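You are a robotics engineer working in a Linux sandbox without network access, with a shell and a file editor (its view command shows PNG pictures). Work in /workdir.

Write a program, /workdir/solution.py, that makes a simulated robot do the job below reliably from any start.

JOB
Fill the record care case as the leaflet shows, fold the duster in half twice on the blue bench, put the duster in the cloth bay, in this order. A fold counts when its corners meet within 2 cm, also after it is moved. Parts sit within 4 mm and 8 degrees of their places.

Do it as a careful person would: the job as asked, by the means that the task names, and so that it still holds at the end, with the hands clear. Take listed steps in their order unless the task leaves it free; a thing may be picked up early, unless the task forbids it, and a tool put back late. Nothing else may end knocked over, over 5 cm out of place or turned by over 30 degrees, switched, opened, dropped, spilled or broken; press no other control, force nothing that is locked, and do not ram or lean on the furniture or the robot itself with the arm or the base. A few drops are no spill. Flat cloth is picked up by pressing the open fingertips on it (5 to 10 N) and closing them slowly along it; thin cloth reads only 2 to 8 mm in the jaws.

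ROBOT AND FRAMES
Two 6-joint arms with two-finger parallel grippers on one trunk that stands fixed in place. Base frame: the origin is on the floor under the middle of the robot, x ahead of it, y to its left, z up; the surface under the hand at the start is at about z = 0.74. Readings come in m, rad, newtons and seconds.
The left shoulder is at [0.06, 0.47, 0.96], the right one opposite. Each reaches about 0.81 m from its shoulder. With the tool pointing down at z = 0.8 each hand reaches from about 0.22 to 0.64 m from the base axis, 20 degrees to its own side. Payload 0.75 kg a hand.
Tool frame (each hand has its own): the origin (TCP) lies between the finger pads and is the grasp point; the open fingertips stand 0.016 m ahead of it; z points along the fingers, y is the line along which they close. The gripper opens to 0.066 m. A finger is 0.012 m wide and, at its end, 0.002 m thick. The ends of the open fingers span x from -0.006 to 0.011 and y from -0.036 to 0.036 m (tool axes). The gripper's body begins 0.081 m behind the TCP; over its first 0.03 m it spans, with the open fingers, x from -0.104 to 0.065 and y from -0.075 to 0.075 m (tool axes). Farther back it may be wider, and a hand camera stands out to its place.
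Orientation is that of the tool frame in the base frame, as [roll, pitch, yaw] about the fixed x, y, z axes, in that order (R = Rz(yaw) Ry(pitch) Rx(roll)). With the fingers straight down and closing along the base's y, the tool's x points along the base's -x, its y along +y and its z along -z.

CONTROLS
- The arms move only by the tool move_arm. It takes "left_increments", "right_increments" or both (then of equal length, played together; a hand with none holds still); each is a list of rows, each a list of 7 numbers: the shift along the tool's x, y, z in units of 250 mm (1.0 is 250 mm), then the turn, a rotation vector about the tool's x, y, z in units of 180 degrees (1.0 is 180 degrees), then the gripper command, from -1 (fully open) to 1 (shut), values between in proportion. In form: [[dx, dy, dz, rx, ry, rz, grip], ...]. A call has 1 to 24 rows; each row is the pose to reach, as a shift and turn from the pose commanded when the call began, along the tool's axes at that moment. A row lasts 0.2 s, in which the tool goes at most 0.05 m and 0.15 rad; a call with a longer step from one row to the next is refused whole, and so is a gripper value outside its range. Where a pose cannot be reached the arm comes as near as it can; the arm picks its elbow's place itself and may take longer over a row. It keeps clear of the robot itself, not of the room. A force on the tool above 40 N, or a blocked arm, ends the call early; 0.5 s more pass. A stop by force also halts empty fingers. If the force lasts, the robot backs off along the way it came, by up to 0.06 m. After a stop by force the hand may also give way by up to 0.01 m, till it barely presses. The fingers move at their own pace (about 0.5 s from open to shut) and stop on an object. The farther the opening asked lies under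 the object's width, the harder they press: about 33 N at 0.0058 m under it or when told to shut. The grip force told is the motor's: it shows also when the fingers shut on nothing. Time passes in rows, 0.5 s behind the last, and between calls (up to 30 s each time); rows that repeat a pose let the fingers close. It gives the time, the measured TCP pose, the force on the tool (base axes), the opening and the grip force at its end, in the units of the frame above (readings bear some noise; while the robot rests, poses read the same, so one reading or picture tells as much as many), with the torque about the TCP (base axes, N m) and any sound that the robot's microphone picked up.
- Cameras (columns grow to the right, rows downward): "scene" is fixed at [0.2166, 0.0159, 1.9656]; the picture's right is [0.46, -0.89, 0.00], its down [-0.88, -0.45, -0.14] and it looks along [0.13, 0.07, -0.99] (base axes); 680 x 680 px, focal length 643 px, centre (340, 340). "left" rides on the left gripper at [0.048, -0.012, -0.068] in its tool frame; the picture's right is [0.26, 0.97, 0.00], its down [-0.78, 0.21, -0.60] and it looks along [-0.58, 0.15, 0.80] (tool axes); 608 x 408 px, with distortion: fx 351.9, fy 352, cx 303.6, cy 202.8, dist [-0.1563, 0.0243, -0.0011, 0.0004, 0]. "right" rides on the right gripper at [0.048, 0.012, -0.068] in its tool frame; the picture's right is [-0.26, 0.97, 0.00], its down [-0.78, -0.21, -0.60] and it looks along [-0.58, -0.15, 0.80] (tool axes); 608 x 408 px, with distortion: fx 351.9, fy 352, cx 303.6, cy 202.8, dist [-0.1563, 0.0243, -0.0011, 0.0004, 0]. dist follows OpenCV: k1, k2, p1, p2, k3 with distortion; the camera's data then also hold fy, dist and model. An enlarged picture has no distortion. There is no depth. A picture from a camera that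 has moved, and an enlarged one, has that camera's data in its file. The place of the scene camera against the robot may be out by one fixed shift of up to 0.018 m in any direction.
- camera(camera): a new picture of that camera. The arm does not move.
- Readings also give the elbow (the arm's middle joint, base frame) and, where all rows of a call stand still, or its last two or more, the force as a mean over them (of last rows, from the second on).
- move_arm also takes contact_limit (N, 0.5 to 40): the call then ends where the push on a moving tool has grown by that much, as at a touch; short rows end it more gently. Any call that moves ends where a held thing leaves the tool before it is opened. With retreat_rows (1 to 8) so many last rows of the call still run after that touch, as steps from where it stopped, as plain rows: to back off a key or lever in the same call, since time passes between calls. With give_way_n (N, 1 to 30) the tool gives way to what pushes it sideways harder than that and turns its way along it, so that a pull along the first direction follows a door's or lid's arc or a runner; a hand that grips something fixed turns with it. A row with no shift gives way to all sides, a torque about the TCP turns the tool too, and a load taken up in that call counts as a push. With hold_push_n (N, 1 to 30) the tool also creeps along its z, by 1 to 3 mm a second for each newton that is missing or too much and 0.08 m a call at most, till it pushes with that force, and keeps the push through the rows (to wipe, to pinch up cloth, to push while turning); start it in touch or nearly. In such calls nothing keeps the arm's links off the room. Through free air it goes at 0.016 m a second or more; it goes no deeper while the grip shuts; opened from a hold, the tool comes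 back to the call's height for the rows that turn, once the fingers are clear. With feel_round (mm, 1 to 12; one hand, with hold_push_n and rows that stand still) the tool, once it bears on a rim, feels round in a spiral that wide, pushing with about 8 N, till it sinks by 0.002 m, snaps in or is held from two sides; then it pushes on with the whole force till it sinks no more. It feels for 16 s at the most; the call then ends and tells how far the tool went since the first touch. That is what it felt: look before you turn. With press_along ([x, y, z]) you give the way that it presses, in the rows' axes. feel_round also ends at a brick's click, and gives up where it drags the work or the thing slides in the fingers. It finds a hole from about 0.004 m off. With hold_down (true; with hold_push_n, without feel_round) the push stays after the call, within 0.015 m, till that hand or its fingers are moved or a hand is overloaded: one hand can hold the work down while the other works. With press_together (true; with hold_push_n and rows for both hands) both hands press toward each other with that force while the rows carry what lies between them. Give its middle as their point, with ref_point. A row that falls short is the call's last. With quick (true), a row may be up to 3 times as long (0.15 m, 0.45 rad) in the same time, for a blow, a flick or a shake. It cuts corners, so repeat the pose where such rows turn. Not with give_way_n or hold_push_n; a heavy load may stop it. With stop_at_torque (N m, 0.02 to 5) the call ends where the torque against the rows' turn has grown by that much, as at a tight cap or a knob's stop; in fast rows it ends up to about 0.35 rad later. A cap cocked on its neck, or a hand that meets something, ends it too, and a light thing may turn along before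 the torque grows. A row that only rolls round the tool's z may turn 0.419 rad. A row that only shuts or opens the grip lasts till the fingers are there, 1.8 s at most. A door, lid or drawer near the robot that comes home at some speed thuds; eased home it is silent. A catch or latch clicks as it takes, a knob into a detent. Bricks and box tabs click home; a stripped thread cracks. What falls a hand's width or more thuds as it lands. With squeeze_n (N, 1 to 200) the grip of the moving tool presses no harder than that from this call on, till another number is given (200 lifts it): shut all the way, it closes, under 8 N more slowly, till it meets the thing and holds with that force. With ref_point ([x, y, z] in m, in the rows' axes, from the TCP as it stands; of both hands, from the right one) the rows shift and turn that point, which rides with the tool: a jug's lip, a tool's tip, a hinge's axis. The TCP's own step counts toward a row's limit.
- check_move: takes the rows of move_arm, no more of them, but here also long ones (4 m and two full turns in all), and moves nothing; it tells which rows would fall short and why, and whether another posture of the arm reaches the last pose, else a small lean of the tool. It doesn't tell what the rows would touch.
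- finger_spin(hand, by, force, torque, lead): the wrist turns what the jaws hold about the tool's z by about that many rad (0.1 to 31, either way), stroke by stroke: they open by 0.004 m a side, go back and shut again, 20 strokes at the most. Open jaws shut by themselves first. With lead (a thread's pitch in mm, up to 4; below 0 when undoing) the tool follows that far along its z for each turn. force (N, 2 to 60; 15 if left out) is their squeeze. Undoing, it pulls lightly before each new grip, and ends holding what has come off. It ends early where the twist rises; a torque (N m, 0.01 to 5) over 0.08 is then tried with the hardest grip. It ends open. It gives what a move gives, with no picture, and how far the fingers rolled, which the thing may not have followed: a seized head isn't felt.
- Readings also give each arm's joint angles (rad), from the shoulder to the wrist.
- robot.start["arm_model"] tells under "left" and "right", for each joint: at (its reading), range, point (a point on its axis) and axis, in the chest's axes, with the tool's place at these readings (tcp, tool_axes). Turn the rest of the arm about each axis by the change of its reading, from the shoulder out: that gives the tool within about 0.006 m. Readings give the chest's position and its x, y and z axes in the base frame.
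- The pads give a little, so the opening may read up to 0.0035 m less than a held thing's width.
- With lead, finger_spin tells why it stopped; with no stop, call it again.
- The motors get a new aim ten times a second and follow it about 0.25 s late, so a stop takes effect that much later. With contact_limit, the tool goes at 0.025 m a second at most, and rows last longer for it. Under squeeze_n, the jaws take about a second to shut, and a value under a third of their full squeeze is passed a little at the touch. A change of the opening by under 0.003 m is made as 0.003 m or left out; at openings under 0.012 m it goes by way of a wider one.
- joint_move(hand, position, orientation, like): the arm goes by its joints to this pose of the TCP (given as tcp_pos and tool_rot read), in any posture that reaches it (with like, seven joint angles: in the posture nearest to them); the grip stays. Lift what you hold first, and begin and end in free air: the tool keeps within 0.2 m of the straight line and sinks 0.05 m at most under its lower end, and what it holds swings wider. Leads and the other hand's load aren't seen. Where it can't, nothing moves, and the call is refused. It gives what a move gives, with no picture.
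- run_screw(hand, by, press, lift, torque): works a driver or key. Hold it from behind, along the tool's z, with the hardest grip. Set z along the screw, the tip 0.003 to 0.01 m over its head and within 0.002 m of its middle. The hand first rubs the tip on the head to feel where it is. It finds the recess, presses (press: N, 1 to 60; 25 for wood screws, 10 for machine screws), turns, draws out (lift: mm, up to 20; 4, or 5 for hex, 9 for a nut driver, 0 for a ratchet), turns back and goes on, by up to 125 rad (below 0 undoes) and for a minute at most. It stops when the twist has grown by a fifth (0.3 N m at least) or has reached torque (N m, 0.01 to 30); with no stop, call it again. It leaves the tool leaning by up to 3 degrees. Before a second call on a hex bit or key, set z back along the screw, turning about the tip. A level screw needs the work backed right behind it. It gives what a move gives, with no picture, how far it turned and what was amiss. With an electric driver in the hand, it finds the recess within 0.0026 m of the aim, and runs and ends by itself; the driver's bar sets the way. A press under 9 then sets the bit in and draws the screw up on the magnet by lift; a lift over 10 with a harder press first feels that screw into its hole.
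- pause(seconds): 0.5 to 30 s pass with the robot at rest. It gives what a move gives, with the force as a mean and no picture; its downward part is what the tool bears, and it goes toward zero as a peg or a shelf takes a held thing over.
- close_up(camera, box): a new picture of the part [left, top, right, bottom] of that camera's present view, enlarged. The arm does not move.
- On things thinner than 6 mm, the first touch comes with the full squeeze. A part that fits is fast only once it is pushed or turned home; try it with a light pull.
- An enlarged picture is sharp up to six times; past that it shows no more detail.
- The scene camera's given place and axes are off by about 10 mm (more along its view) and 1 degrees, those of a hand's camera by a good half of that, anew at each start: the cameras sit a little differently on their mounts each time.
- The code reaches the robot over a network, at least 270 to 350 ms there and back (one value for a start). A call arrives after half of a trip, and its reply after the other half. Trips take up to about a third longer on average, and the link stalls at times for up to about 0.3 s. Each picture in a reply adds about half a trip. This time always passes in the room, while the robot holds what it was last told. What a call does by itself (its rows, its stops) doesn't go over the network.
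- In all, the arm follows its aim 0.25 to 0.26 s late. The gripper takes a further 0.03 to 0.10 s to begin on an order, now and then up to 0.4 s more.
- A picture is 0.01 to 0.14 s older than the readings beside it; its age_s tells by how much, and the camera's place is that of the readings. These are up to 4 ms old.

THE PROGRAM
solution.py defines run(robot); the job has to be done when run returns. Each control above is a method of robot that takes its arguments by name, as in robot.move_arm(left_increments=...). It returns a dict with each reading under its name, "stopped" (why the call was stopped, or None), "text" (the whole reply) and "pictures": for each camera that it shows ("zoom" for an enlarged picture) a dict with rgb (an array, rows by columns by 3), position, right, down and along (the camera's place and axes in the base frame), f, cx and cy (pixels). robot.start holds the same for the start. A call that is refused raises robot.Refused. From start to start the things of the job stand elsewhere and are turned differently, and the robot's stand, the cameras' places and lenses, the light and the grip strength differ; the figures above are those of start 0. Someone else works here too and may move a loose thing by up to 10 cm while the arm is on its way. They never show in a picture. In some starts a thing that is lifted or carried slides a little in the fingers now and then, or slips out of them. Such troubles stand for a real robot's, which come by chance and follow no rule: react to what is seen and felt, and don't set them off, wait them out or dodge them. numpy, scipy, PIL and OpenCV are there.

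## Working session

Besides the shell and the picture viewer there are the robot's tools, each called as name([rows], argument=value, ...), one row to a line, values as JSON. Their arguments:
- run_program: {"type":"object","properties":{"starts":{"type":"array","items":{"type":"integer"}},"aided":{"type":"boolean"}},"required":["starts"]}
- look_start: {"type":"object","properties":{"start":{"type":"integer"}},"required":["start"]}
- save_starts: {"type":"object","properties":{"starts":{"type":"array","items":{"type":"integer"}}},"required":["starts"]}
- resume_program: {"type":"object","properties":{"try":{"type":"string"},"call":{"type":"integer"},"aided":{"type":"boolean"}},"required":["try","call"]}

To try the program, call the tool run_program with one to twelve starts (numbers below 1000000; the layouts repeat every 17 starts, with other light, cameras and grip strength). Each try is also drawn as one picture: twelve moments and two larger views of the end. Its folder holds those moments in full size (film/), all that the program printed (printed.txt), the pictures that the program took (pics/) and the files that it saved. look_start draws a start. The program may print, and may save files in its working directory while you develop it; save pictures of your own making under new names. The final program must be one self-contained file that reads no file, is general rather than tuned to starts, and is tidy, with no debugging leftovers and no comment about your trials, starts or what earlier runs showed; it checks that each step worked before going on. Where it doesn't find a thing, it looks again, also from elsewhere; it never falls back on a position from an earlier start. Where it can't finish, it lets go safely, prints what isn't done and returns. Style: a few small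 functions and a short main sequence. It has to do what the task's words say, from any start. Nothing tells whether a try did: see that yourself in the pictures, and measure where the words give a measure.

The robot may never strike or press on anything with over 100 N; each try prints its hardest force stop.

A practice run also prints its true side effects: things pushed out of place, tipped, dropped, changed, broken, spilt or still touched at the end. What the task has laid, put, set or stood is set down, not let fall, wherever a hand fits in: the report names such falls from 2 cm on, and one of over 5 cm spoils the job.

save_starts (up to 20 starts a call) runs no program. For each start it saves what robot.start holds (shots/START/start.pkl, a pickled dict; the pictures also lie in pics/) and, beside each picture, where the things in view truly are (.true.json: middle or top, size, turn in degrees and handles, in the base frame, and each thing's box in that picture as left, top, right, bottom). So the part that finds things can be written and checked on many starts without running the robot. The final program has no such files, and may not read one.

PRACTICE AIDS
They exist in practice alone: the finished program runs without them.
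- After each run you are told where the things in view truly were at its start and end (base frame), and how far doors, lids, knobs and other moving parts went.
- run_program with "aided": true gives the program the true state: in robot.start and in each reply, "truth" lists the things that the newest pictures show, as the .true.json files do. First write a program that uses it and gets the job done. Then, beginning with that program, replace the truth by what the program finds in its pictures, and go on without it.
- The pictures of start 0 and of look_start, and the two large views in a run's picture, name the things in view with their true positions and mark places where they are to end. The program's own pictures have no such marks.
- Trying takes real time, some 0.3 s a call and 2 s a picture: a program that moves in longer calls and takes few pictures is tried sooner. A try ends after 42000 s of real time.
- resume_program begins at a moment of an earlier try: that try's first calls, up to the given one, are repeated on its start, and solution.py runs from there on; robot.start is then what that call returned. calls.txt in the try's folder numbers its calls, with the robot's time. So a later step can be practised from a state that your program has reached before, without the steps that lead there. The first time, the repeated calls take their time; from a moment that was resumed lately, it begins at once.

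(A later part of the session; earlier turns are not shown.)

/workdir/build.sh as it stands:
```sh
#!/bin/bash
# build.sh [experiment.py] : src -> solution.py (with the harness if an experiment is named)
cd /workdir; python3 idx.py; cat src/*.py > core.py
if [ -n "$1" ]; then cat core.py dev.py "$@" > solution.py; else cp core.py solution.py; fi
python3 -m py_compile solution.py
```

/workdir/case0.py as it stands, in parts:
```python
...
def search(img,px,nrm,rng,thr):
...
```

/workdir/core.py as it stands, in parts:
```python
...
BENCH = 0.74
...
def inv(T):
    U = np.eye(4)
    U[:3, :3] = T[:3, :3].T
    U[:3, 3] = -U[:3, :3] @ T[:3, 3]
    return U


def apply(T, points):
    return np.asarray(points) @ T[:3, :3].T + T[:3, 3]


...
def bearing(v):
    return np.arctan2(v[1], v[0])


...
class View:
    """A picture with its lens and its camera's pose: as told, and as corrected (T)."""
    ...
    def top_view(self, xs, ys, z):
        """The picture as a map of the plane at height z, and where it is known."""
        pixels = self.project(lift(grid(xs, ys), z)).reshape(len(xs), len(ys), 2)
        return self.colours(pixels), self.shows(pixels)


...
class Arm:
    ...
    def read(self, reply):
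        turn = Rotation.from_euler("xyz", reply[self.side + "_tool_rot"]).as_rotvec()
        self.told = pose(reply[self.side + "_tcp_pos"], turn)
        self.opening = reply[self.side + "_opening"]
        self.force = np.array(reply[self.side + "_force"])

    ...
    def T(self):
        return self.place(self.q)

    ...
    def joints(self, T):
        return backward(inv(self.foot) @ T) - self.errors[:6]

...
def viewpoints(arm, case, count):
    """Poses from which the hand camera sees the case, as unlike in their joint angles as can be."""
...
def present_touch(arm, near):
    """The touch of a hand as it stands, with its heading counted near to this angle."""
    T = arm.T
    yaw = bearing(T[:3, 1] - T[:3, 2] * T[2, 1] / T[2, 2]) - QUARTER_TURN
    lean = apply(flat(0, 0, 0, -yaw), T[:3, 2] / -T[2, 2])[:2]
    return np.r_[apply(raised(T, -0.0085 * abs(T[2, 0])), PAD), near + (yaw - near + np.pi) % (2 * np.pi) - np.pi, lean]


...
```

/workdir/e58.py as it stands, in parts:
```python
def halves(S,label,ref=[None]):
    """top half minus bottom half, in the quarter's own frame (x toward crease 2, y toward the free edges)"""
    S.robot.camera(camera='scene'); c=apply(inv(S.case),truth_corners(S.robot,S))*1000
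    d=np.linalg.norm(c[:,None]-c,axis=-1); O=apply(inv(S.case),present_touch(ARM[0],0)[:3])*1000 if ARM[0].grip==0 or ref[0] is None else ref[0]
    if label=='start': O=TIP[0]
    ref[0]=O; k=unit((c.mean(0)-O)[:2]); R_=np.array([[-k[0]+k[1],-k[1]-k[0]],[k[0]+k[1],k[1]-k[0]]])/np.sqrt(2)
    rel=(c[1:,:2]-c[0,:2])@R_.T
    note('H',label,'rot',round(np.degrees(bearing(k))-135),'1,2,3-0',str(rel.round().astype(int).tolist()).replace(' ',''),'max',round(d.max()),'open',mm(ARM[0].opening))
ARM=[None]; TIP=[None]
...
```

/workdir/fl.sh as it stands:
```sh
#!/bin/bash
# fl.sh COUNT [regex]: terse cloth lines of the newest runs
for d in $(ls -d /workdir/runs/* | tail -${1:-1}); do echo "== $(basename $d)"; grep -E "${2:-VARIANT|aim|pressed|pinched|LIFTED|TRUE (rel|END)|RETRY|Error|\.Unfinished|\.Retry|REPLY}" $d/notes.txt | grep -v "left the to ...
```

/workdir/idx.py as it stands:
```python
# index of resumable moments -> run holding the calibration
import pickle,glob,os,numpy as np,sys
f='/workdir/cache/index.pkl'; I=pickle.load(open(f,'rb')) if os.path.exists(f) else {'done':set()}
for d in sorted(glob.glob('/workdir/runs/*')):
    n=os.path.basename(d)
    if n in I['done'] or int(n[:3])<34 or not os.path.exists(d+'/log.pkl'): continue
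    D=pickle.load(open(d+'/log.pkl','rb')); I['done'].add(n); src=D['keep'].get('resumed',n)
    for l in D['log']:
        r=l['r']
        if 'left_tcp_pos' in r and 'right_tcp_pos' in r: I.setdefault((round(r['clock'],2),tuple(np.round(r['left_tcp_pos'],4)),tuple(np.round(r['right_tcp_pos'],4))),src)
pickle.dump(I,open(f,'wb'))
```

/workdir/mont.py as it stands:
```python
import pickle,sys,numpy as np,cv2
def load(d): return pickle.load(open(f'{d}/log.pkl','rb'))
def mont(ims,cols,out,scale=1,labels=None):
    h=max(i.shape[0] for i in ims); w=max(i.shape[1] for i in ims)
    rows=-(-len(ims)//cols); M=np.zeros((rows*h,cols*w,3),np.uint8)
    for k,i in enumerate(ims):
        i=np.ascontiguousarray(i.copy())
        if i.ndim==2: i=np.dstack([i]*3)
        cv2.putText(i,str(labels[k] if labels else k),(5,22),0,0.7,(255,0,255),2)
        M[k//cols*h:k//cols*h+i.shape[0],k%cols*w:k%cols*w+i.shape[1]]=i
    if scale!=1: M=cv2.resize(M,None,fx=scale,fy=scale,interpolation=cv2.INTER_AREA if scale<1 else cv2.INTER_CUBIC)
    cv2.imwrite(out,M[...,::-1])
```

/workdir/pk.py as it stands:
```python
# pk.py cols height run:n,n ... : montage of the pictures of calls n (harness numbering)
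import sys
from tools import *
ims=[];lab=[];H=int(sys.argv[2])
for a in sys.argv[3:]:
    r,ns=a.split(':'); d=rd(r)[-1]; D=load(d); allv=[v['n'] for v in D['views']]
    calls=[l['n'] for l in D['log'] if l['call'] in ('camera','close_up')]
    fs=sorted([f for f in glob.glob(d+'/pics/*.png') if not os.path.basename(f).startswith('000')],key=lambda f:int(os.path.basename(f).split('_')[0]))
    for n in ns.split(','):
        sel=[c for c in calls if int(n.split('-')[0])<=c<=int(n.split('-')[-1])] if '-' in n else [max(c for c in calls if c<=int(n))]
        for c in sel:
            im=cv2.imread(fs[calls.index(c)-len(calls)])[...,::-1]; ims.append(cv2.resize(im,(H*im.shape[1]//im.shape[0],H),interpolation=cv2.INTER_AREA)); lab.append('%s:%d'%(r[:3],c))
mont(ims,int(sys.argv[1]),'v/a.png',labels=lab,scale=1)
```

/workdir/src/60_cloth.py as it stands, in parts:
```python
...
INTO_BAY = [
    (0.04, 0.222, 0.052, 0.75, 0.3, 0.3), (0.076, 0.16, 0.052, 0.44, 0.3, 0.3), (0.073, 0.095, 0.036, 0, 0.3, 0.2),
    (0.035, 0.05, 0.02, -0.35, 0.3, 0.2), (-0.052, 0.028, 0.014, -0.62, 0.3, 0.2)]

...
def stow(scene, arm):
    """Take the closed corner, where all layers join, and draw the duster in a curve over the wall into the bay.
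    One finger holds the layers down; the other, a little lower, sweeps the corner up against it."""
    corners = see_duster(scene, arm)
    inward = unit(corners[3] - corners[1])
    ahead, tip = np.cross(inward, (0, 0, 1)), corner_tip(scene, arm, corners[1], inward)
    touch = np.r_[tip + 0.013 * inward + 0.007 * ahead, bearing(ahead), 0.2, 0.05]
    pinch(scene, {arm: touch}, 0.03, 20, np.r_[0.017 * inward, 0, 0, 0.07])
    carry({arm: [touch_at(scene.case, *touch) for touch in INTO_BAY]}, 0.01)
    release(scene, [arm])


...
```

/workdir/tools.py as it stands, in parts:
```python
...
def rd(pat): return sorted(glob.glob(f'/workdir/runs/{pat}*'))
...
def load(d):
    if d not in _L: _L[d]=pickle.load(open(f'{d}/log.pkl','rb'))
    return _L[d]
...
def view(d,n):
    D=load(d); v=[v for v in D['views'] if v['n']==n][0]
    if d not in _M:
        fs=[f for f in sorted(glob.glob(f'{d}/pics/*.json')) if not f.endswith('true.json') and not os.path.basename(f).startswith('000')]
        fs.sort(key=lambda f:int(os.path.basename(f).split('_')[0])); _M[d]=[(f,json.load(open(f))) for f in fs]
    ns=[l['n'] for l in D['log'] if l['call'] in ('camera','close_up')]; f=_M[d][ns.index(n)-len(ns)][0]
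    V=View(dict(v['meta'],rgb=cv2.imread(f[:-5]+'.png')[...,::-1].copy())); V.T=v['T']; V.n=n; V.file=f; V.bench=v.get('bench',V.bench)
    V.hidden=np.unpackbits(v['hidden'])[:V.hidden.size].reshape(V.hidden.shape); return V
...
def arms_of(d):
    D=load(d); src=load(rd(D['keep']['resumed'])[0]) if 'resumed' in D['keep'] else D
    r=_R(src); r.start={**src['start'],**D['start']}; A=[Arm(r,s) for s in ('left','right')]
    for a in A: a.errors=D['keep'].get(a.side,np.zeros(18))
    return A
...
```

```bash
cd /workdir; W=200 ./fl.sh 3 'VARIANT \{| H (pi|end)|Error|Retry|Unfin|tip |pressed'
```

```text
== 131_start74
3 VARIANT {cont: True}
14 tip [-9,-1,0]
17 pressed [r [0,1,2] roll 0.045 lean 0.45 21.0]
33 H pinched rot 3 1,2,3-0 [[-2,0],[-2,0],[0,-1]] max 3 open 2.9
44 H end rot -94 1,2,3-0 [[-5,-5],[-4,-6],[0,1]] max 8 open 19.8
== 132_start74
3 VARIANT {cont: True w0: 0.026 gap: 0.005}
14 tip [-9,-1,0]
17 pressed [r [1,2,2] roll 0.05 lean 0.44 21.0]
32 H pinched rot 0 1,2,3-0 [[-2,-1],[-2,0],[-1,-1]] max 3 open 2.7
43 H end rot -107 1,2,3-0 [[-1,-1],[-2,-2],[-1,0]] max 5 open 20.0
== 133_start74
3 VARIANT {cont: True w0: 0.022 gap: 0.006}
14 tip [-9,-1,0]
17 pressed [r [1,1,3] roll 0.047 lean 0.44 24.0]
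35 H pinched rot 5 1,2,3-0 [[-1,-2],[-2,0],[-1,-1]] max 3 open 3.1
46 H end rot -84 1,2,3-0 [[0,-6],[-3,-5],[-1,-2]] max 7 open 20.1
```

```bash
cd /workdir; cat > t41.py <<'E'
import numpy as np
def trail(path,L,th=np.radians(138)):
    out=[]
    for a,b in zip(path,path[1:]):
        d=(np.array(b)-a)/50
        for _ in range(50): th-= (-np.sin(th)*d[0]+np.cos(th)*d[1])/L
        out.append(round(np.degrees(th)-135))
    return out
P=[(-0.027,0.256),(0.04,0.222),(0.076,0.16),(0.073,0.095),(0.035,0.05),(-0.052,0.028)]
print('seen [-13,-37,-59,-82,-106]; [-6,-30,-48,-73,-93]')
for L in (0.1,0.115,0.13,0.15): print(L,trail(P,L))
for Q in ([(0.04,0.222),(0.066,0.165),(0.055,0.115),(0.005,0.07),(-0.055,0.025)],[(0.04,0.23),(0.07,0.18),(0.06,0.13),(0.005,0.08),(-0.055,0.025)],[(0.03,0.225),(0.055,0.17),(0.045,0.12),(0.0,0.075),(-0.055,0.025)]):
    print(Q,[trail([P[0]]+Q,L) for L in (0.115,0.13)])
E
python3 t41.py; python3 - <<'E'
from tools import *
for r in ('128','131','127_start75','127_start70'):
    d=rd(r)[0]; D=load(d); L,R=arms_of(d); case=D['keep']['case']
    ls=[l for l in D['log'] if l['call']=='move_arm' and l['r']['right_gripper_force']>5 and l['r']['right_opening']<0.004 and l['r']['left_opening']>0.01][-9:]
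    for l in ls[:1]+ls[-4:]:
        R.read(l['r']); t=present_touch(R,0); print(r,l['n'],(apply(inv(case),t[:3])*1000).round(),t[3:].round(2))
E
```

```text
seen [-13,-37,-59,-82,-106]; [-6,-30,-48,-73,-93]
0.1 [11, -2, -23, -48, -88]
0.115 [10, -1, -20, -44, -81]
0.13 [10, -1, -18, -40, -74]
0.15 [9, 0, -16, -35, -67]
[(0.04, 0.222), (0.066, 0.165), (0.055, 0.115), (0.005, 0.07), (-0.055, 0.025)] [[10, -2, -21, -49, -71], [10, -2, -18, -44, -66]]
[(0.04, 0.23), (0.07, 0.18), (0.06, 0.13), (0.005, 0.08), (-0.055, 0.025)] [[13, 2, -17, -48, -70], [12, 3, -15, -44, -65]]
[(0.03, 0.225), (0.055, 0.17), (0.045, 0.12), (0.0, 0.075), (-0.055, 0.025)] [[9, -3, -21, -47, -68], [8, -2, -18, -42, -63]]
128 25 [ 14. 260.   3.] [0.9  0.46 0.12]
128 32 [ 75. 159.  45.] [0.45 0.29 0.29]
128 34 [72. 93. 32.] [0.01 0.3  0.19]
128 36 [33. 49. 17.] [-0.34  0.3   0.19]
128 38 [-51.  28.  13.] [-0.61  0.3   0.2 ]
131 28 [ 12. 261.   3.] [0.9  0.46 0.11]
131 30 [ 12. 261.   3.] [0.91 0.46 0.12]
131 31 [  9. 258.   5.] [0.91 0.44 0.12]
131 34 [ 73. 109.  35.] [0.1  0.29 0.22]
131 35 [-52.  27.  12.] [-0.61  0.3   0.2 ]
127_start75 367 [  8. 439.   3.] [0.9  0.36 0.12]
127_start75 369 [  6. 437.   7.] [0.9  0.34 0.11]
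127_start75 371 [ 45. 212.  48.] [0.73 0.29 0.29]
127_start75 372 [39. 57. 20.] [-0.28  0.3   0.2 ]
127_start75 373 [-51.  28.  13.] [-0.59  0.31  0.2 ]
127_start70 438 [  4. 270.   2.] [0.91 0.48 0.11]
127_start70 441 [  2. 270.   2.] [0.92 0.48 0.11]
127_start70 442 [  1. 267.   6.] [0.92 0.46 0.11]
127_start70 444 [ 73. 115.  35.] [0.15 0.29 0.22]
127_start70 445 [-50.  29.  12.] [-0.62  0.3   0.2 ]
```

```bash
cd /workdir && sed -i 's/P=\[(-0.027,0.256)/P=[(0.012,0.26)/' t41.py && sed -i 's/(0.1,0.115,0.13,0.15)/(0.08,0.09,0.1,0.115,0.13)/; s/for L in (0.115,0.13)/for L in (0.09,0.115)/' t41.py && python3 t41.py; ls runs/128_start74/pics | grep scene.png | tr '\n' ' '; python3 - <<'E'
from tools import *
d=rd('128')[0]; D=load(d); case=D['keep']['case']; ims=[]
W=load(rd('127_start74')[0])['views'][0]['T']
for n in (29,31,33,35,37,39,47):
    V=view(d,n); V.T=W; c,k=V.top_view(case[0,3]+np.arange(0.2,-0.2,-0.0015),case[1,3]+np.arange(0.42,-0.06,-0.0015),BENCH+0.01); ims.append(c.astype(np.uint8))
mont(ims,4,'v/a.png',labels=list(range(7)),scale=0.9)
E
```

```text
seen [-13,-37,-59,-82,-106]; [-6,-30,-48,-73,-93]
0.08 [-2, -10, -30, -57, -98]
0.09 [-2, -9, -28, -54, -94]
0.1 [-1, -8, -27, -51, -89]
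0.115 [-1, -7, -24, -46, -83]
0.13 [-1, -7, -22, -43, -77]
[(0.04, 0.222), (0.066, 0.165), (0.055, 0.115), (0.005, 0.07), (-0.055, 0.025)] [[-2, -11, -30, -61, -82], [-1, -9, -25, -52, -73]]
[(0.04, 0.23), (0.07, 0.18), (0.06, 0.13), (0.005, 0.08), (-0.055, 0.025)] [[1, -6, -27, -61, -80], [2, -5, -22, -52, -72]]
[(0.03, 0.225), (0.055, 0.17), (0.045, 0.12), (0.0, 0.075), (-0.055, 0.025)] [[-4, -12, -31, -59, -78], [-3, -10, -26, -50, -70]]
432_scene.png 443_scene.png 460_scene.png 462_scene.png 464_scene.png 466_scene.png 468_scene.png 470_scene.png 478_scene.png Traceback (most recent call last):
  File "<stdin>", line 5, in <module>
  File "/workdir/tools.py", line 12, in view
    D=load(d); v=[v for v in D['views'] if v['n']==n][0]
                 ~~~~~~~~~~~~~~~~~~~~~~~~~~~~~~~~~~~~^^^
IndexError: list index out of range
```

```bash
cd /workdir && cat > tv.py <<'E'
# tv.py RUN [cols]: top views of the scene pictures of a resumed run
from tools import *
import sys
d=rd(sys.argv[1])[0]; D=load(d); case=D['keep']['case']; ims=[]
W=load(rd(D['keep']['resumed'])[0])['views'][0]['T']
for f in sorted(glob.glob(d+'/pics/*_scene.png'))[2:]:
    V=View(dict(load(rd(D['keep']['resumed'])[0])['views'][0]['meta'],rgb=cv2.imread(f)[...,::-1].copy())); V.T=W
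    c,k=V.top_view(case[0,3]+np.arange(0.2,-0.2,-0.0015),case[1,3]+np.arange(0.42,-0.06,-0.0015),BENCH+0.01); ims.append(c.astype(np.uint8))
mont(ims,4,'v/a.png',labels=list(range(len(ims))),scale=0.9)
E
python3 tv.py 128
```

```text
(no output)
```

View /workdir/v/a.png

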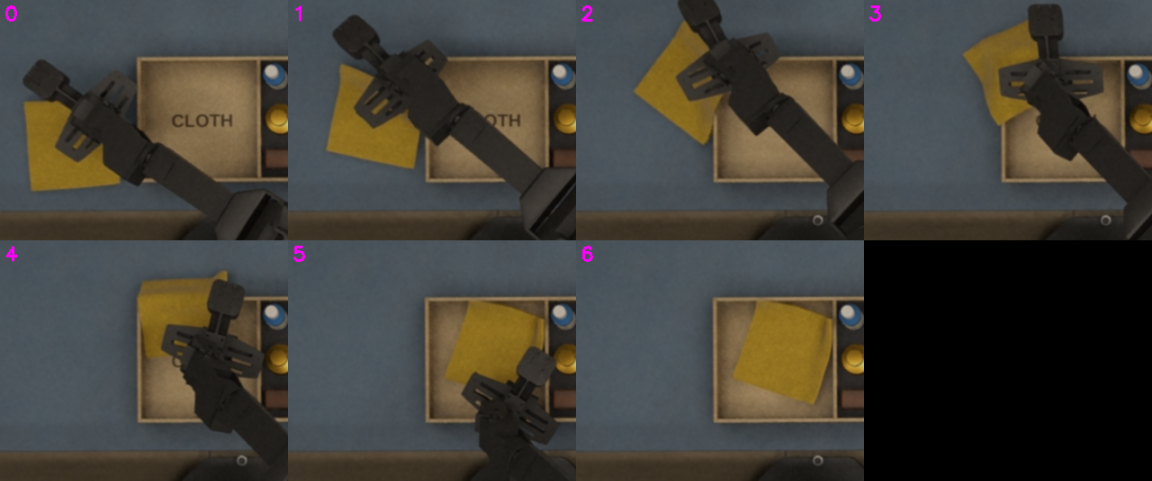

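```bash
cd /workdir && python3 - <<'E'
import re
s=open('e58.py').read()
s=re.sub(r"VARS=.*","""NEW=[(0.04,0.222,0.052,0.68,0.3,0.3),(0.07,0.165,0.052,0.3,0.3,0.3),(0.058,0.115,0.04,-0.08,0.3,0.2),(0.005,0.072,0.022,-0.48,0.3,0.2),(-0.055,0.025,0.014,-0.68,0.3,0.2)]
VARS=[dict(route=NEW,w0=0.032),dict(route=NEW,w0=0.026,gap=0.004)]""",s)
s=s.replace("'rot',round(np.degrees(bearing(k))-135)","'rot',round(np.degrees(bearing(k))-135),'hand',round(np.degrees(present_touch(ARM[0],0)[3])-48)")
open('e58.py','w').write(s)
E
echo 0 > cache/variant; ./build.sh trc.py e58.py
```

```text
(no output)
```

resume_program(try="127_start74", call=377, aided=true)

```text
start 74: the program ran to its end; ended at 1097 s after 50 calls; force stops 0; side effects: none; picture: runs/134_start74/film.png
truly, at the start (base frame, m): wash bottle middle [0.654, -0.119, 0.788], turned -104.0 degrees; stylus fluid bottle middle [0.691, -0.204, 0.771], turned -108.0 degrees; stylus brush middle [0.551, -0.305, 0.761], turned -102.0 degrees; record weight middle [0.633, -0.049, 0.762], turned -87.0 degrees; single adapter middle [0.566, -0.147, 0.754], turned -69.0 degrees; bubble level middle [0.608, -0.239, 0.753], turned -111.0 degrees; record brush middle [0.545, -0.042, 0.755], turned -100.0 degrees; spare stylus pod middle [0.548, -0.225, 0.756], turned -54.0 degrees; duster middle [0.47, 0.271, 0.742], its own corners [[0.301, 0.39, 0.741], [0.341, 0.115, 0.741], [0.637, 0.146, 0.741], [0.594, 0.438, 0.741]], 98% lying open; blue bench top [0.625, 0.1, 0.74], turned -90.0 degrees; cloth bay top [0.4, -0.071, 0.746], turned -90.0 degrees; record care case middle [0.4, -0.155, 0.755], turned -90.0 degrees
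truly, at the end (base frame, m): wash bottle middle [0.466, -0.2, 0.794], turned -165.0 degrees; stylus fluid bottle middle [0.466, -0.256, 0.777], turned -168.0 degrees; stylus brush middle [0.467, -0.308, 0.767], turned -9.0 degrees; record weight middle [0.401, -0.204, 0.768], turned -56.0 degrees; single adapter middle [0.4, -0.265, 0.76], turned -24.0 degrees; bubble level middle [0.4, -0.313, 0.759], turned -5.0 degrees; record brush middle [0.335, -0.225, 0.761], turned 90.0 degrees; spare stylus pod middle [0.335, -0.31, 0.762], turned 0.0 degrees; duster middle [0.401, -0.081, 0.75], its own corners [[0.487, -0.024, 0.747], [0.471, -0.015, 0.75], [0.47, -0.015, 0.748], [0.474, -0.017, 0.748]], 27% lying open; blue bench top [0.625, 0.1, 0.74], turned -90.0 degrees; cloth bay top [0.4, -0.071, 0.746], turned -90.0 degrees
```

resume_program(try="127_start74", call=377, aided=true)

```text
start 74: the program ran to its end; ended at 1096 s after 49 calls; force stops 0; side effects: none; picture: runs/135_start74/film.png
truly, at the start (base frame, m): wash bottle middle [0.654, -0.119, 0.788], turned -104.0 degrees; stylus fluid bottle middle [0.691, -0.204, 0.771], turned -108.0 degrees; stylus brush middle [0.551, -0.305, 0.761], turned -102.0 degrees; record weight middle [0.633, -0.049, 0.762], turned -87.0 degrees; single adapter middle [0.566, -0.147, 0.754], turned -69.0 degrees; bubble level middle [0.608, -0.239, 0.753], turned -111.0 degrees; record brush middle [0.545, -0.042, 0.755], turned -100.0 degrees; spare stylus pod middle [0.548, -0.225, 0.756], turned -54.0 degrees; duster middle [0.47, 0.271, 0.742], its own corners [[0.301, 0.39, 0.741], [0.341, 0.115, 0.741], [0.637, 0.146, 0.741], [0.594, 0.438, 0.741]], 98% lying open; blue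 bench top [0.625, 0.1, 0.74], turned -90.0 degrees; cloth bay top [0.4, -0.071, 0.746], turned -90.0 degrees; record care case middle [0.4, -0.155, 0.755], turned -90.0 degrees
truly, at the end (base frame, m): wash bottle middle [0.466, -0.2, 0.794], turned -165.0 degrees; stylus fluid bottle middle [0.466, -0.256, 0.777], turned -168.0 degrees; stylus brush middle [0.467, -0.308, 0.767], turned -9.0 degrees; record weight middle [0.401, -0.204, 0.768], turned -56.0 degrees; single adapter middle [0.4, -0.265, 0.76], turned -24.0 degrees; bubble level middle [0.4, -0.313, 0.759], turned -5.0 degrees; record brush middle [0.335, -0.225, 0.761], turned 90.0 degrees; spare stylus pod middle [0.335, -0.31, 0.762], turned 0.0 degrees; duster middle [0.402, -0.077, 0.751], its own corners [[0.478, -0.014, 0.747], [0.474, -0.012, 0.749], [0.473, -0.012, 0.748], [0.475, -0.012, 0.747]], 25% lying open; blue bench top [0.625, 0.1, 0.74], turned -90.0 degrees; cloth bay top [0.4, -0.071, 0.746], turned -90.0 degrees
```

```bash
cd /workdir; W=200 ./fl.sh 2 ' H |Error|Retry|Unfin|pressed'
```

```text
== 134_start74
15 H start rot 3 hand 32 1,2,3-0 [[-1,-2],[-1,0],[0,-1]] max 3 open 66.0
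17 pressed [r [0,0,2] roll 0.047 lean 0.45 20.0]
32 H pinched rot 4 hand 4 1,2,3-0 [[-1,-1],[-2,0],[-1,-1]] max 2 open 2.6
34 H way0 rot -7 hand -8 1,2,3-0 [[-1,-1],[-2,0],[-1,-1]] max 2 open 2.6
36 H way1 rot -33 hand -30 1,2,3-0 [[-2,-1],[-2,0],[-1,-1]] max 4 open 2.6
38 H way2 rot -55 hand -52 1,2,3-0 [[1,-3],[1,-3],[0,-1]] max 5 open 2.6
40 H way3 rot -82 hand -75 1,2,3-0 [[-6,-13],[-6,-13],[-5,-7]] max 18 open 2.6
42 H way4 rot -94 hand -87 1,2,3-0 [[-7,-20],[-7,-20],[-5,-13]] max 21 open 2.6
50 H end rot -95 hand -82 1,2,3-0 [[-8,-17],[-8,-18],[-6,-14]] max 19 open 20.4
== 135_start74
15 H start rot 3 hand 32 1,2,3-0 [[-1,-2],[-1,0],[0,-1]] max 3 open 66.0
17 pressed [r [0,1,2] roll 0.048 lean 0.44 22.0]
31 H pinched rot 2 hand 3 1,2,3-0 [[-3,-1],[-2,0],[-1,-1]] max 4 open 2.6
33 H way0 rot -11 hand -8 1,2,3-0 [[-3,-1],[-2,1],[-1,0]] max 4 open 2.6
35 H way1 rot -35 hand -31 1,2,3-0 [[-2,0],[-2,0],[-2,-1]] max 3 open 2.6
37 H way2 rot -55 hand -52 1,2,3-0 [[0,0],[0,0],[-1,-1]] max 2 open 2.6
39 H way3 rot -81 hand -75 1,2,3-0 [[-3,-5],[-2,-4],[-3,-4]] max 10 open 2.6
41 H way4 rot -93 hand -87 1,2,3-0 [[-2,-5],[-2,-6],[-2,-4]] max 6 open 2.6
49 H end rot -93 hand -82 1,2,3-0 [[-2,-4],[-2,-5],[-2,-3]] max 5 open 20.2
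```

```bash
cd /workdir; python3 - <<'E'
def sub(f,a,b,n=1):
    s=open(f).read(); assert a in s,(f,a); open(f,'w').write(s.replace(a,b,n))
sub('src/60_cloth.py','''    (0.04, 0.222, 0.052, 0.75, 0.3, 0.3), (0.076, 0.16, 0.052, 0.44, 0.3, 0.3), (0.073, 0.095, 0.036, 0, 0.3, 0.2),
    (0.035, 0.05, 0.02, -0.35, 0.3, 0.2), (-0.052, 0.028, 0.014, -0.62, 0.3, 0.2)]''','''    (0.04, 0.222, 0.052, 0.68, 0.3, 0.3), (0.07, 0.165, 0.052, 0.3, 0.3, 0.3), (0.058, 0.115, 0.04, -0.08, 0.3, 0.2),
    (0.005, 0.074, 0.022, -0.48, 0.3, 0.2), (-0.056, 0.026, 0.014, -0.68, 0.3, 0.2)]''')
sub('src/60_cloth.py','tip + 0.013 * inward + 0.007 * ahead','tip + 0.0075 * inward + 0.007 * ahead')
sub('src/60_cloth.py','{arm: touch}, 0.03, 20, np.r_[0.017 * inward','{arm: touch}, 0.025, 20, np.r_[0.0145 * inward')
E
cat > t42.py <<'E'
from tools import *
import re,sys
ims=[];lab=[]
for d in sum([rd(p) for p in sys.argv[1:]],[]):
    t=open(d+'/notes.txt').read(); pr=re.findall(r"\[(\d+) \d+\] pressed \[\('r'.*'l'",t)
    if len(pr)<2: continue
    n=int(pr[1]); D=load(d); L,R=arms_of(d); case=D['keep']['case']
    l=[l for l in D['log'] if l['n']==n][0]; R.read(l['r']); tc=present_touch(R,1.57); tip=apply(inv(case),tc[:3])*1000
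    k=max(k for k in D['keep']['corners'] if k<n); c=apply(inv(case),D['keep']['corners'][k])*1000
    see=re.findall(r"\[(\d+) \d+\] see r (\[\[.*?\]\])",t); s=np.array(eval([x for m,x in see if int(m)<n][-1]))
    after=re.search(r"\[%d \d+\] pressed.*?pinched \[\('r', ([\d.]+)\), \('l', ([\d.]+).*?TRUE released (\S+) d \[(.*?)\] top (\S+)"%n,t,re.S)
    q=np.array(eval(after[3])); 
    print(d[-11:],n,'tip-truecrease %.1f'%(tip[1]-c[:,1].mean()+149.7),'seen-true %.1f'%(s[:2,1].mean()-c[:,1].mean()+149.7),'lean %.2f yaw %.2f F %.0f roll %.3f'%(tc[4],tc[3],R.force[2],R.T[2,1]),'R',after[1],'L',after[2],'top-bot',(q[1:3,:2].mean(0)-q[[0,3],:2].mean(0)).round(),'max',max(map(int,after[4].split())),after[5])
E
python3 t42.py 126 127
```

```text
126_start60 351 tip-truecrease 19.8 seen-true 10.1 lean 0.52 yaw 1.54 F 27 roll -0.002 R 3.6 L 2.6 top-bot [-3. -6.] max 9 0.751
126_start61 302 tip-truecrease 18.4 seen-true 11.0 lean 0.51 yaw 1.54 F 25 roll 0.003 R 1.7 L 3.1 top-bot [-2. 16.] max 18 0.766
126_start62 316 tip-truecrease 18.0 seen-true 9.4 lean 0.53 yaw 1.52 F 22 roll 0.000 R 1.7 L 4.0 top-bot [-2.  2.] max 4 0.763
126_start64 343 tip-truecrease 15.3 seen-true 6.9 lean 0.51 yaw 1.55 F 26 roll 0.007 R 2.2 L 3.3 top-bot [-1.  0.] max 3 0.75
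126_start65 337 tip-truecrease 12.1 seen-true 4.6 lean 0.52 yaw 1.56 F 24 roll 0.003 R 2.4 L 3.7 top-bot [-2.  3.] max 5 0.753
127_start67 302 tip-truecrease 16.6 seen-true 7.7 lean 0.52 yaw 1.55 F 24 roll -0.000 R 1.7 L 3.1 top-bot [-3. -2.] max 8 0.759
127_start70 379 tip-truecrease 17.4 seen-true 9.6 lean 0.51 yaw 1.56 F 23 roll 0.003 R 1.6 L 3.0 top-bot [-5.  2.] max 7 0.758
127_start71 378 tip-truecrease 16.7 seen-true 8.0 lean 0.51 yaw 1.57 F 30 roll -0.000 R 2.4 L 4.3 top-bot [-1.  2.] max 4 0.753
127_start74 344 tip-truecrease 15.4 seen-true 7.4 lean 0.51 yaw 1.53 F 28 roll 0.001 R 2.2 L 3.1 top-bot [-1. -0.] max 3 0.751
127_start75 309 tip-truecrease 16.8 seen-true 10.0 lean 0.51 yaw 1.55 F 23 roll 0.000 R 1.8 L 2.9 top-bot [-2. 12.] max 15 0.768
```

```bash
cd /workdir && for r in 127_start67 127_start70 127_start71 127_start74 127_start75 126_start60; do grep -E "see r|pinched" runs/$r/notes.txt | sed -n '3,4p' | cut -c1-110; done; python3 pk.py 4 210 127_start67:297,316 127_start70:374,394 127_start71:373,395 127_start74:339,362 127_start75:304,323 126_start60:346,369
```

```text
[298 791] see r [[-120,223],[178,222],[177,366],[-122,367]] spans [[298,300],[143,144]] off [[0,0],[0,-5],[0,-
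[315 842] pinched [('r', 1.7), ('l', 3.1)]
[374 984] see r [[-118,222],[180,222],[180,366],[-122,365]] spans [[298,302],[143,144]] off [[-2,-1],[3,-5],[1
[393 1029] pinched [('r', 1.6), ('l', 3.0)]
[373 1017] see r [[-120,222],[176,219],[183,359],[-117,371]] spans [[297,300],[149,140]] off [[-2,-1],[1,-5],[
[394 1068] pinched [('r', 2.4), ('l', 4.3)]
[339 894] see r [[-118,223],[181,212],[185,358],[-116,369]] spans [[299,300],[146,146]] off [[-2,0],[1,-5],[0,
[361 945] pinched [('r', 2.2), ('l', 3.1)]
[304 801] see r [[-108,407],[193,394],[196,537],[-106,551]] spans [[301,303],[143,143]] off [[-2,0],[2,-5],[0,
[322 845] pinched [('r', 1.8), ('l', 2.9)]
[346 902] see r [[-119,225],[180,217],[182,361],[-118,369]] spans [[300,300],[144,144]] off [[-2,-1],[4,-5],[1
[367 950] pinched [('r', 3.6), ('l', 2.6)]
```

View /workdir/v/a.png

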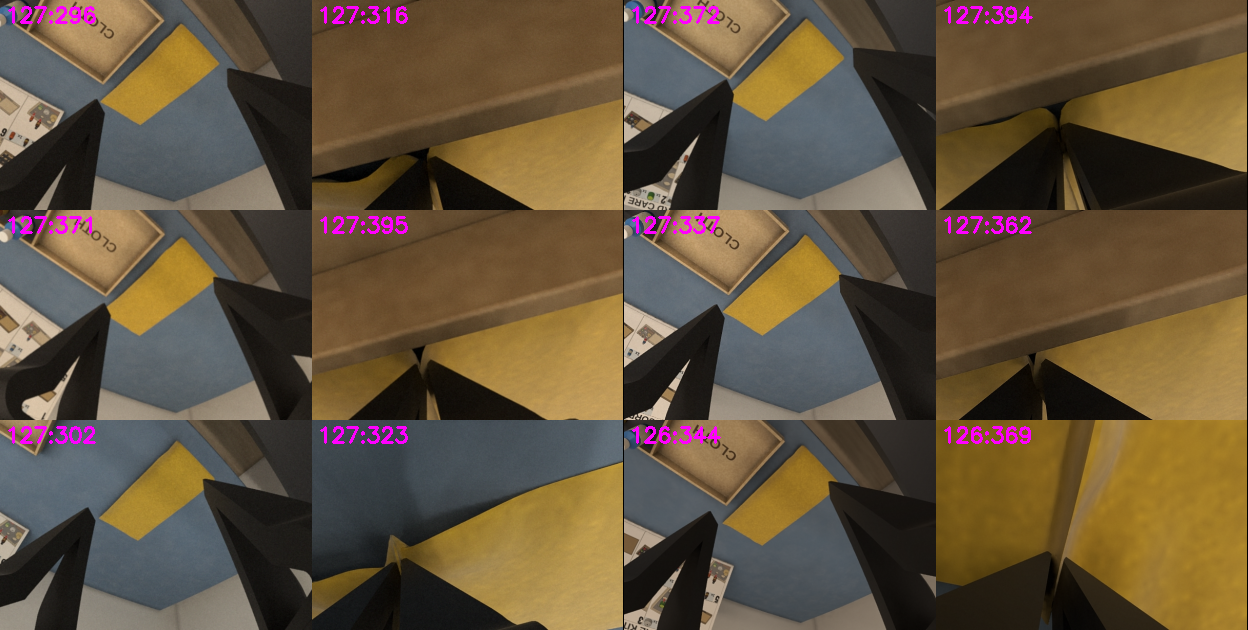

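```bash
cd /workdir && echo 68; grep -E "see [lr]" runs/127_start68/notes.txt | tail -2 | cut -c1-150;  grep -E "^\[.*case \[" runs/127_start68/notes.txt | sed -n '1p;$p' | sed -E 's/SURVEY.*case/case/' ; echo 76; grep -E "see [lr]|released" runs/127_start76/notes.txt | tail -3 | cut -c1-150; grep -E "line [0-9]+, in" runs/127_start76/notes.txt | sed -E 's/.*, in //' | tr '\n' ' '; echo; echo 69; grep -E "REPLY|^\[.*(left|right|case) " runs/127_start69/notes.txt | cut -c1-400; echo 77; sed -n '/PLAN rb insert/,$p' runs/127_start77/notes.txt | grep -v "^  \|  lower" | cut -c1-220 | tail -12; python3 pk.py 3 260 127_start76:324-335
```

```text
68
[324 841] see l [[-122,217],[178,209],[181,358],[-120,365]] spans [[299,301],[148,149]] off [[-2,0],[1,-2],[1,-1],[-1,-3]]
[330 861] see r [[-121,219],[177,212],[180,359],[-121,368]] spans [[298,301],[149,147]] off [[-1,0],[2,-5],[2,-4],[0,-3]]
[4 6] case [ 0.4066 -0.1803  0.74  ] 0.0015775306871227788
[257 653] case [ 406.7 -180.1] 0.1
76
[288 748] see r [[-121,235],[173,221],[191,516],[-100,533]] spans [[294,292],[298,296]] off [[-2,0],[1,0],[2,-1],[0,0]]
[323 841] TRUE released [[182,360,2],[-116,363,2],[-116,364,1],[183,357,1]] d [298 298   3   1 299 299] top 0.749
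[329 860] see l [[-118,218],[183,210],[184,359],[-116,366]] spans [[301,300],[148,149]] off [[-2,1],[0,-3],[0,-2],[-1,-2]]
run main g fold_and_stow fold g see_duster 
69
[4 4] case [ 0.3824 -0.1536  0.74  ] 0.010895811399807286
[22 46] left [ 0.2214  0.2524 -0.7961 -0.0241 -1.5769 -3.1809] [-32.3908  -2.8043  -0.6073] [ 0.1594 -0.0321  0.3947] [10.1099 -0.2504 -5.4178] [ 0.0998  0.0655 -0.0584]
[27 61] REPLY move_arm right hand out of reach, approached as far as the arm can: row 23 (row 23: joint 5 at its end (1 is at the shoulder); short by 0.003 m and 0.105 rad)
77
[183 474]  held [-0.5  0.6  1.1] tilt 1.3 m 1.23 open 0.0311 TRUE-ERR [-1.2, 1.2, 2.0] prior [-1.6, 0.8, 0.9]
[183 474]  case [0. 0. 0.] tilt 0.0 share 0.92
[188 488] SINK True
[190 492]   jaws 38.0 38.7
[191 495]   move [0.4 0.1 2.3] z 74.5 F [ 1.8 -0.9 -0.6]
[192 495]  case [0. 0. 0.] tilt 0.0 share 0.92
[192 495] SEATED rb False m 0.96 [-0.   0.8  0.1] perch 1.55 [-3.   1.5  2.2] 2.1
[195 503] SURVEY [('bl', [0.0, -0.0]), ('sa', [0.0, 0.0]), ('rw', [0.0, 0.0]), ('ssp', [2.2, -1.1]), ('rb', [2.0, 2.3])] case [ 389.  -159.4] 0.8
[195 503] Traceback (most recent call last):
<run_path>.Unfinished: the record brush is out of reach

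[195 503] cpu 24.795586933
```

View /workdir/v/a.png

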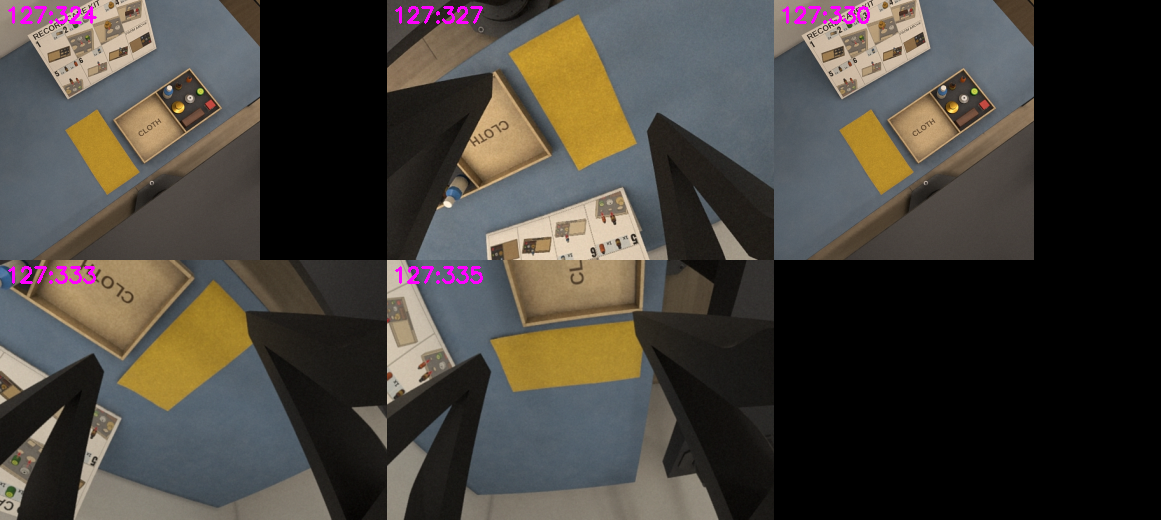

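```bash
cd /workdir && python3 - <<'E'
from tools import *
d=rd('127_start69')[0]; D=load(d); L,R=arms_of(d)
print(np.array(D['start']['arm_model']['right']['range']).round(2).tolist())
for l in D['log'][21:]:
    R.read(l['r']); print(l['n'],l['call'],np.array(l['r']['right_joint angles']).round(2),R.q.round(2),len(l['kw'].get('right_increments',[])))
R.errors=np.zeros(18)
for T in viewpoints(R,D['keep']['case'],8): print(R.joints(T).round(2))
E
```

```text
[[-3.05, 3.05], [-1.82, 1.22], [0.0, 0.0], [0.03, 3.11], [-3.05, 3.05], [-1.83, 2.2], [-3.05, 3.05]]
22 move_arm [-0.87 -0.11  0.    1.93  0.    1.35 -0.28] [-0.87 -0.11  1.93 -0.    1.35 -0.28] 0
23 move_arm [0.58 0.15 0.   1.76 0.27 1.1  2.23] [0.58 0.15 1.76 0.27 1.1  2.23] 24Traceback (most recent call last):
  File "<stdin>", line 5, in <module>
  File "/workdir/core.py", line 540, in read
    turn = Rotation.from_euler("xyz", reply[self.side + "_tool_rot"]).as_rotvec()
                                      ~~~~~^^^^^^^^^^^^^^^^^^^^^^^^^
KeyError: 'right_tool_rot'
```

```bash
cd /workdir && python3 - <<'E'
from tools import *
d=rd('127_start69')[0]; D=load(d); L,R=arms_of(d)
for l in D['log'][21:]:
    if l['call']=='move_arm': R.read(l['r']); print(l['n'],l['call'],np.array(l['r']['right_joint angles']).round(2),R.q.round(2),len(l['kw'].get('right_increments',[])))
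R.errors=np.zeros(18)
for T in viewpoints(R,D['keep']['case'],8): print(R.joints(T).round(2))
E
```

```text
22 move_arm [-0.87 -0.11  0.    1.93  0.    1.35 -0.28] [-0.87 -0.11  1.93 -0.    1.35 -0.28] 0
23 move_arm [0.58 0.15 0.   1.76 0.27 1.1  2.23] [0.58 0.15 1.76 0.27 1.1  2.23] 24
25 move_arm [0.76 0.42 0.   0.92 0.15 1.85 2.06] [0.76 0.43 0.92 0.15 1.85 2.07] 10
27 move_arm [ 0.76  0.61  0.    0.63 -0.3   2.19 -0.5 ] [ 0.76  0.61  0.63 -0.3   2.19 -0.5 ] 24
[0.57 0.14 1.76 0.27 1.1  2.22]
[0.76 0.41 0.99 0.15 1.8  2.04]
[ 0.8   0.5   0.86 -0.35  2.08 -0.9 ]
[ 0.74  0.17  1.73 -0.29  1.17 -1.59]
[-0.12  0.36  1.44  0.4   1.56 -2.09]
[-0.27 -0.45  2.39  0.53  1.07 -2.  ]
[ 0.87 -0.46  2.37 -0.28  1.02  0.17]
[ 1.28  0.85  0.61 -0.42  1.94  2.68]
```

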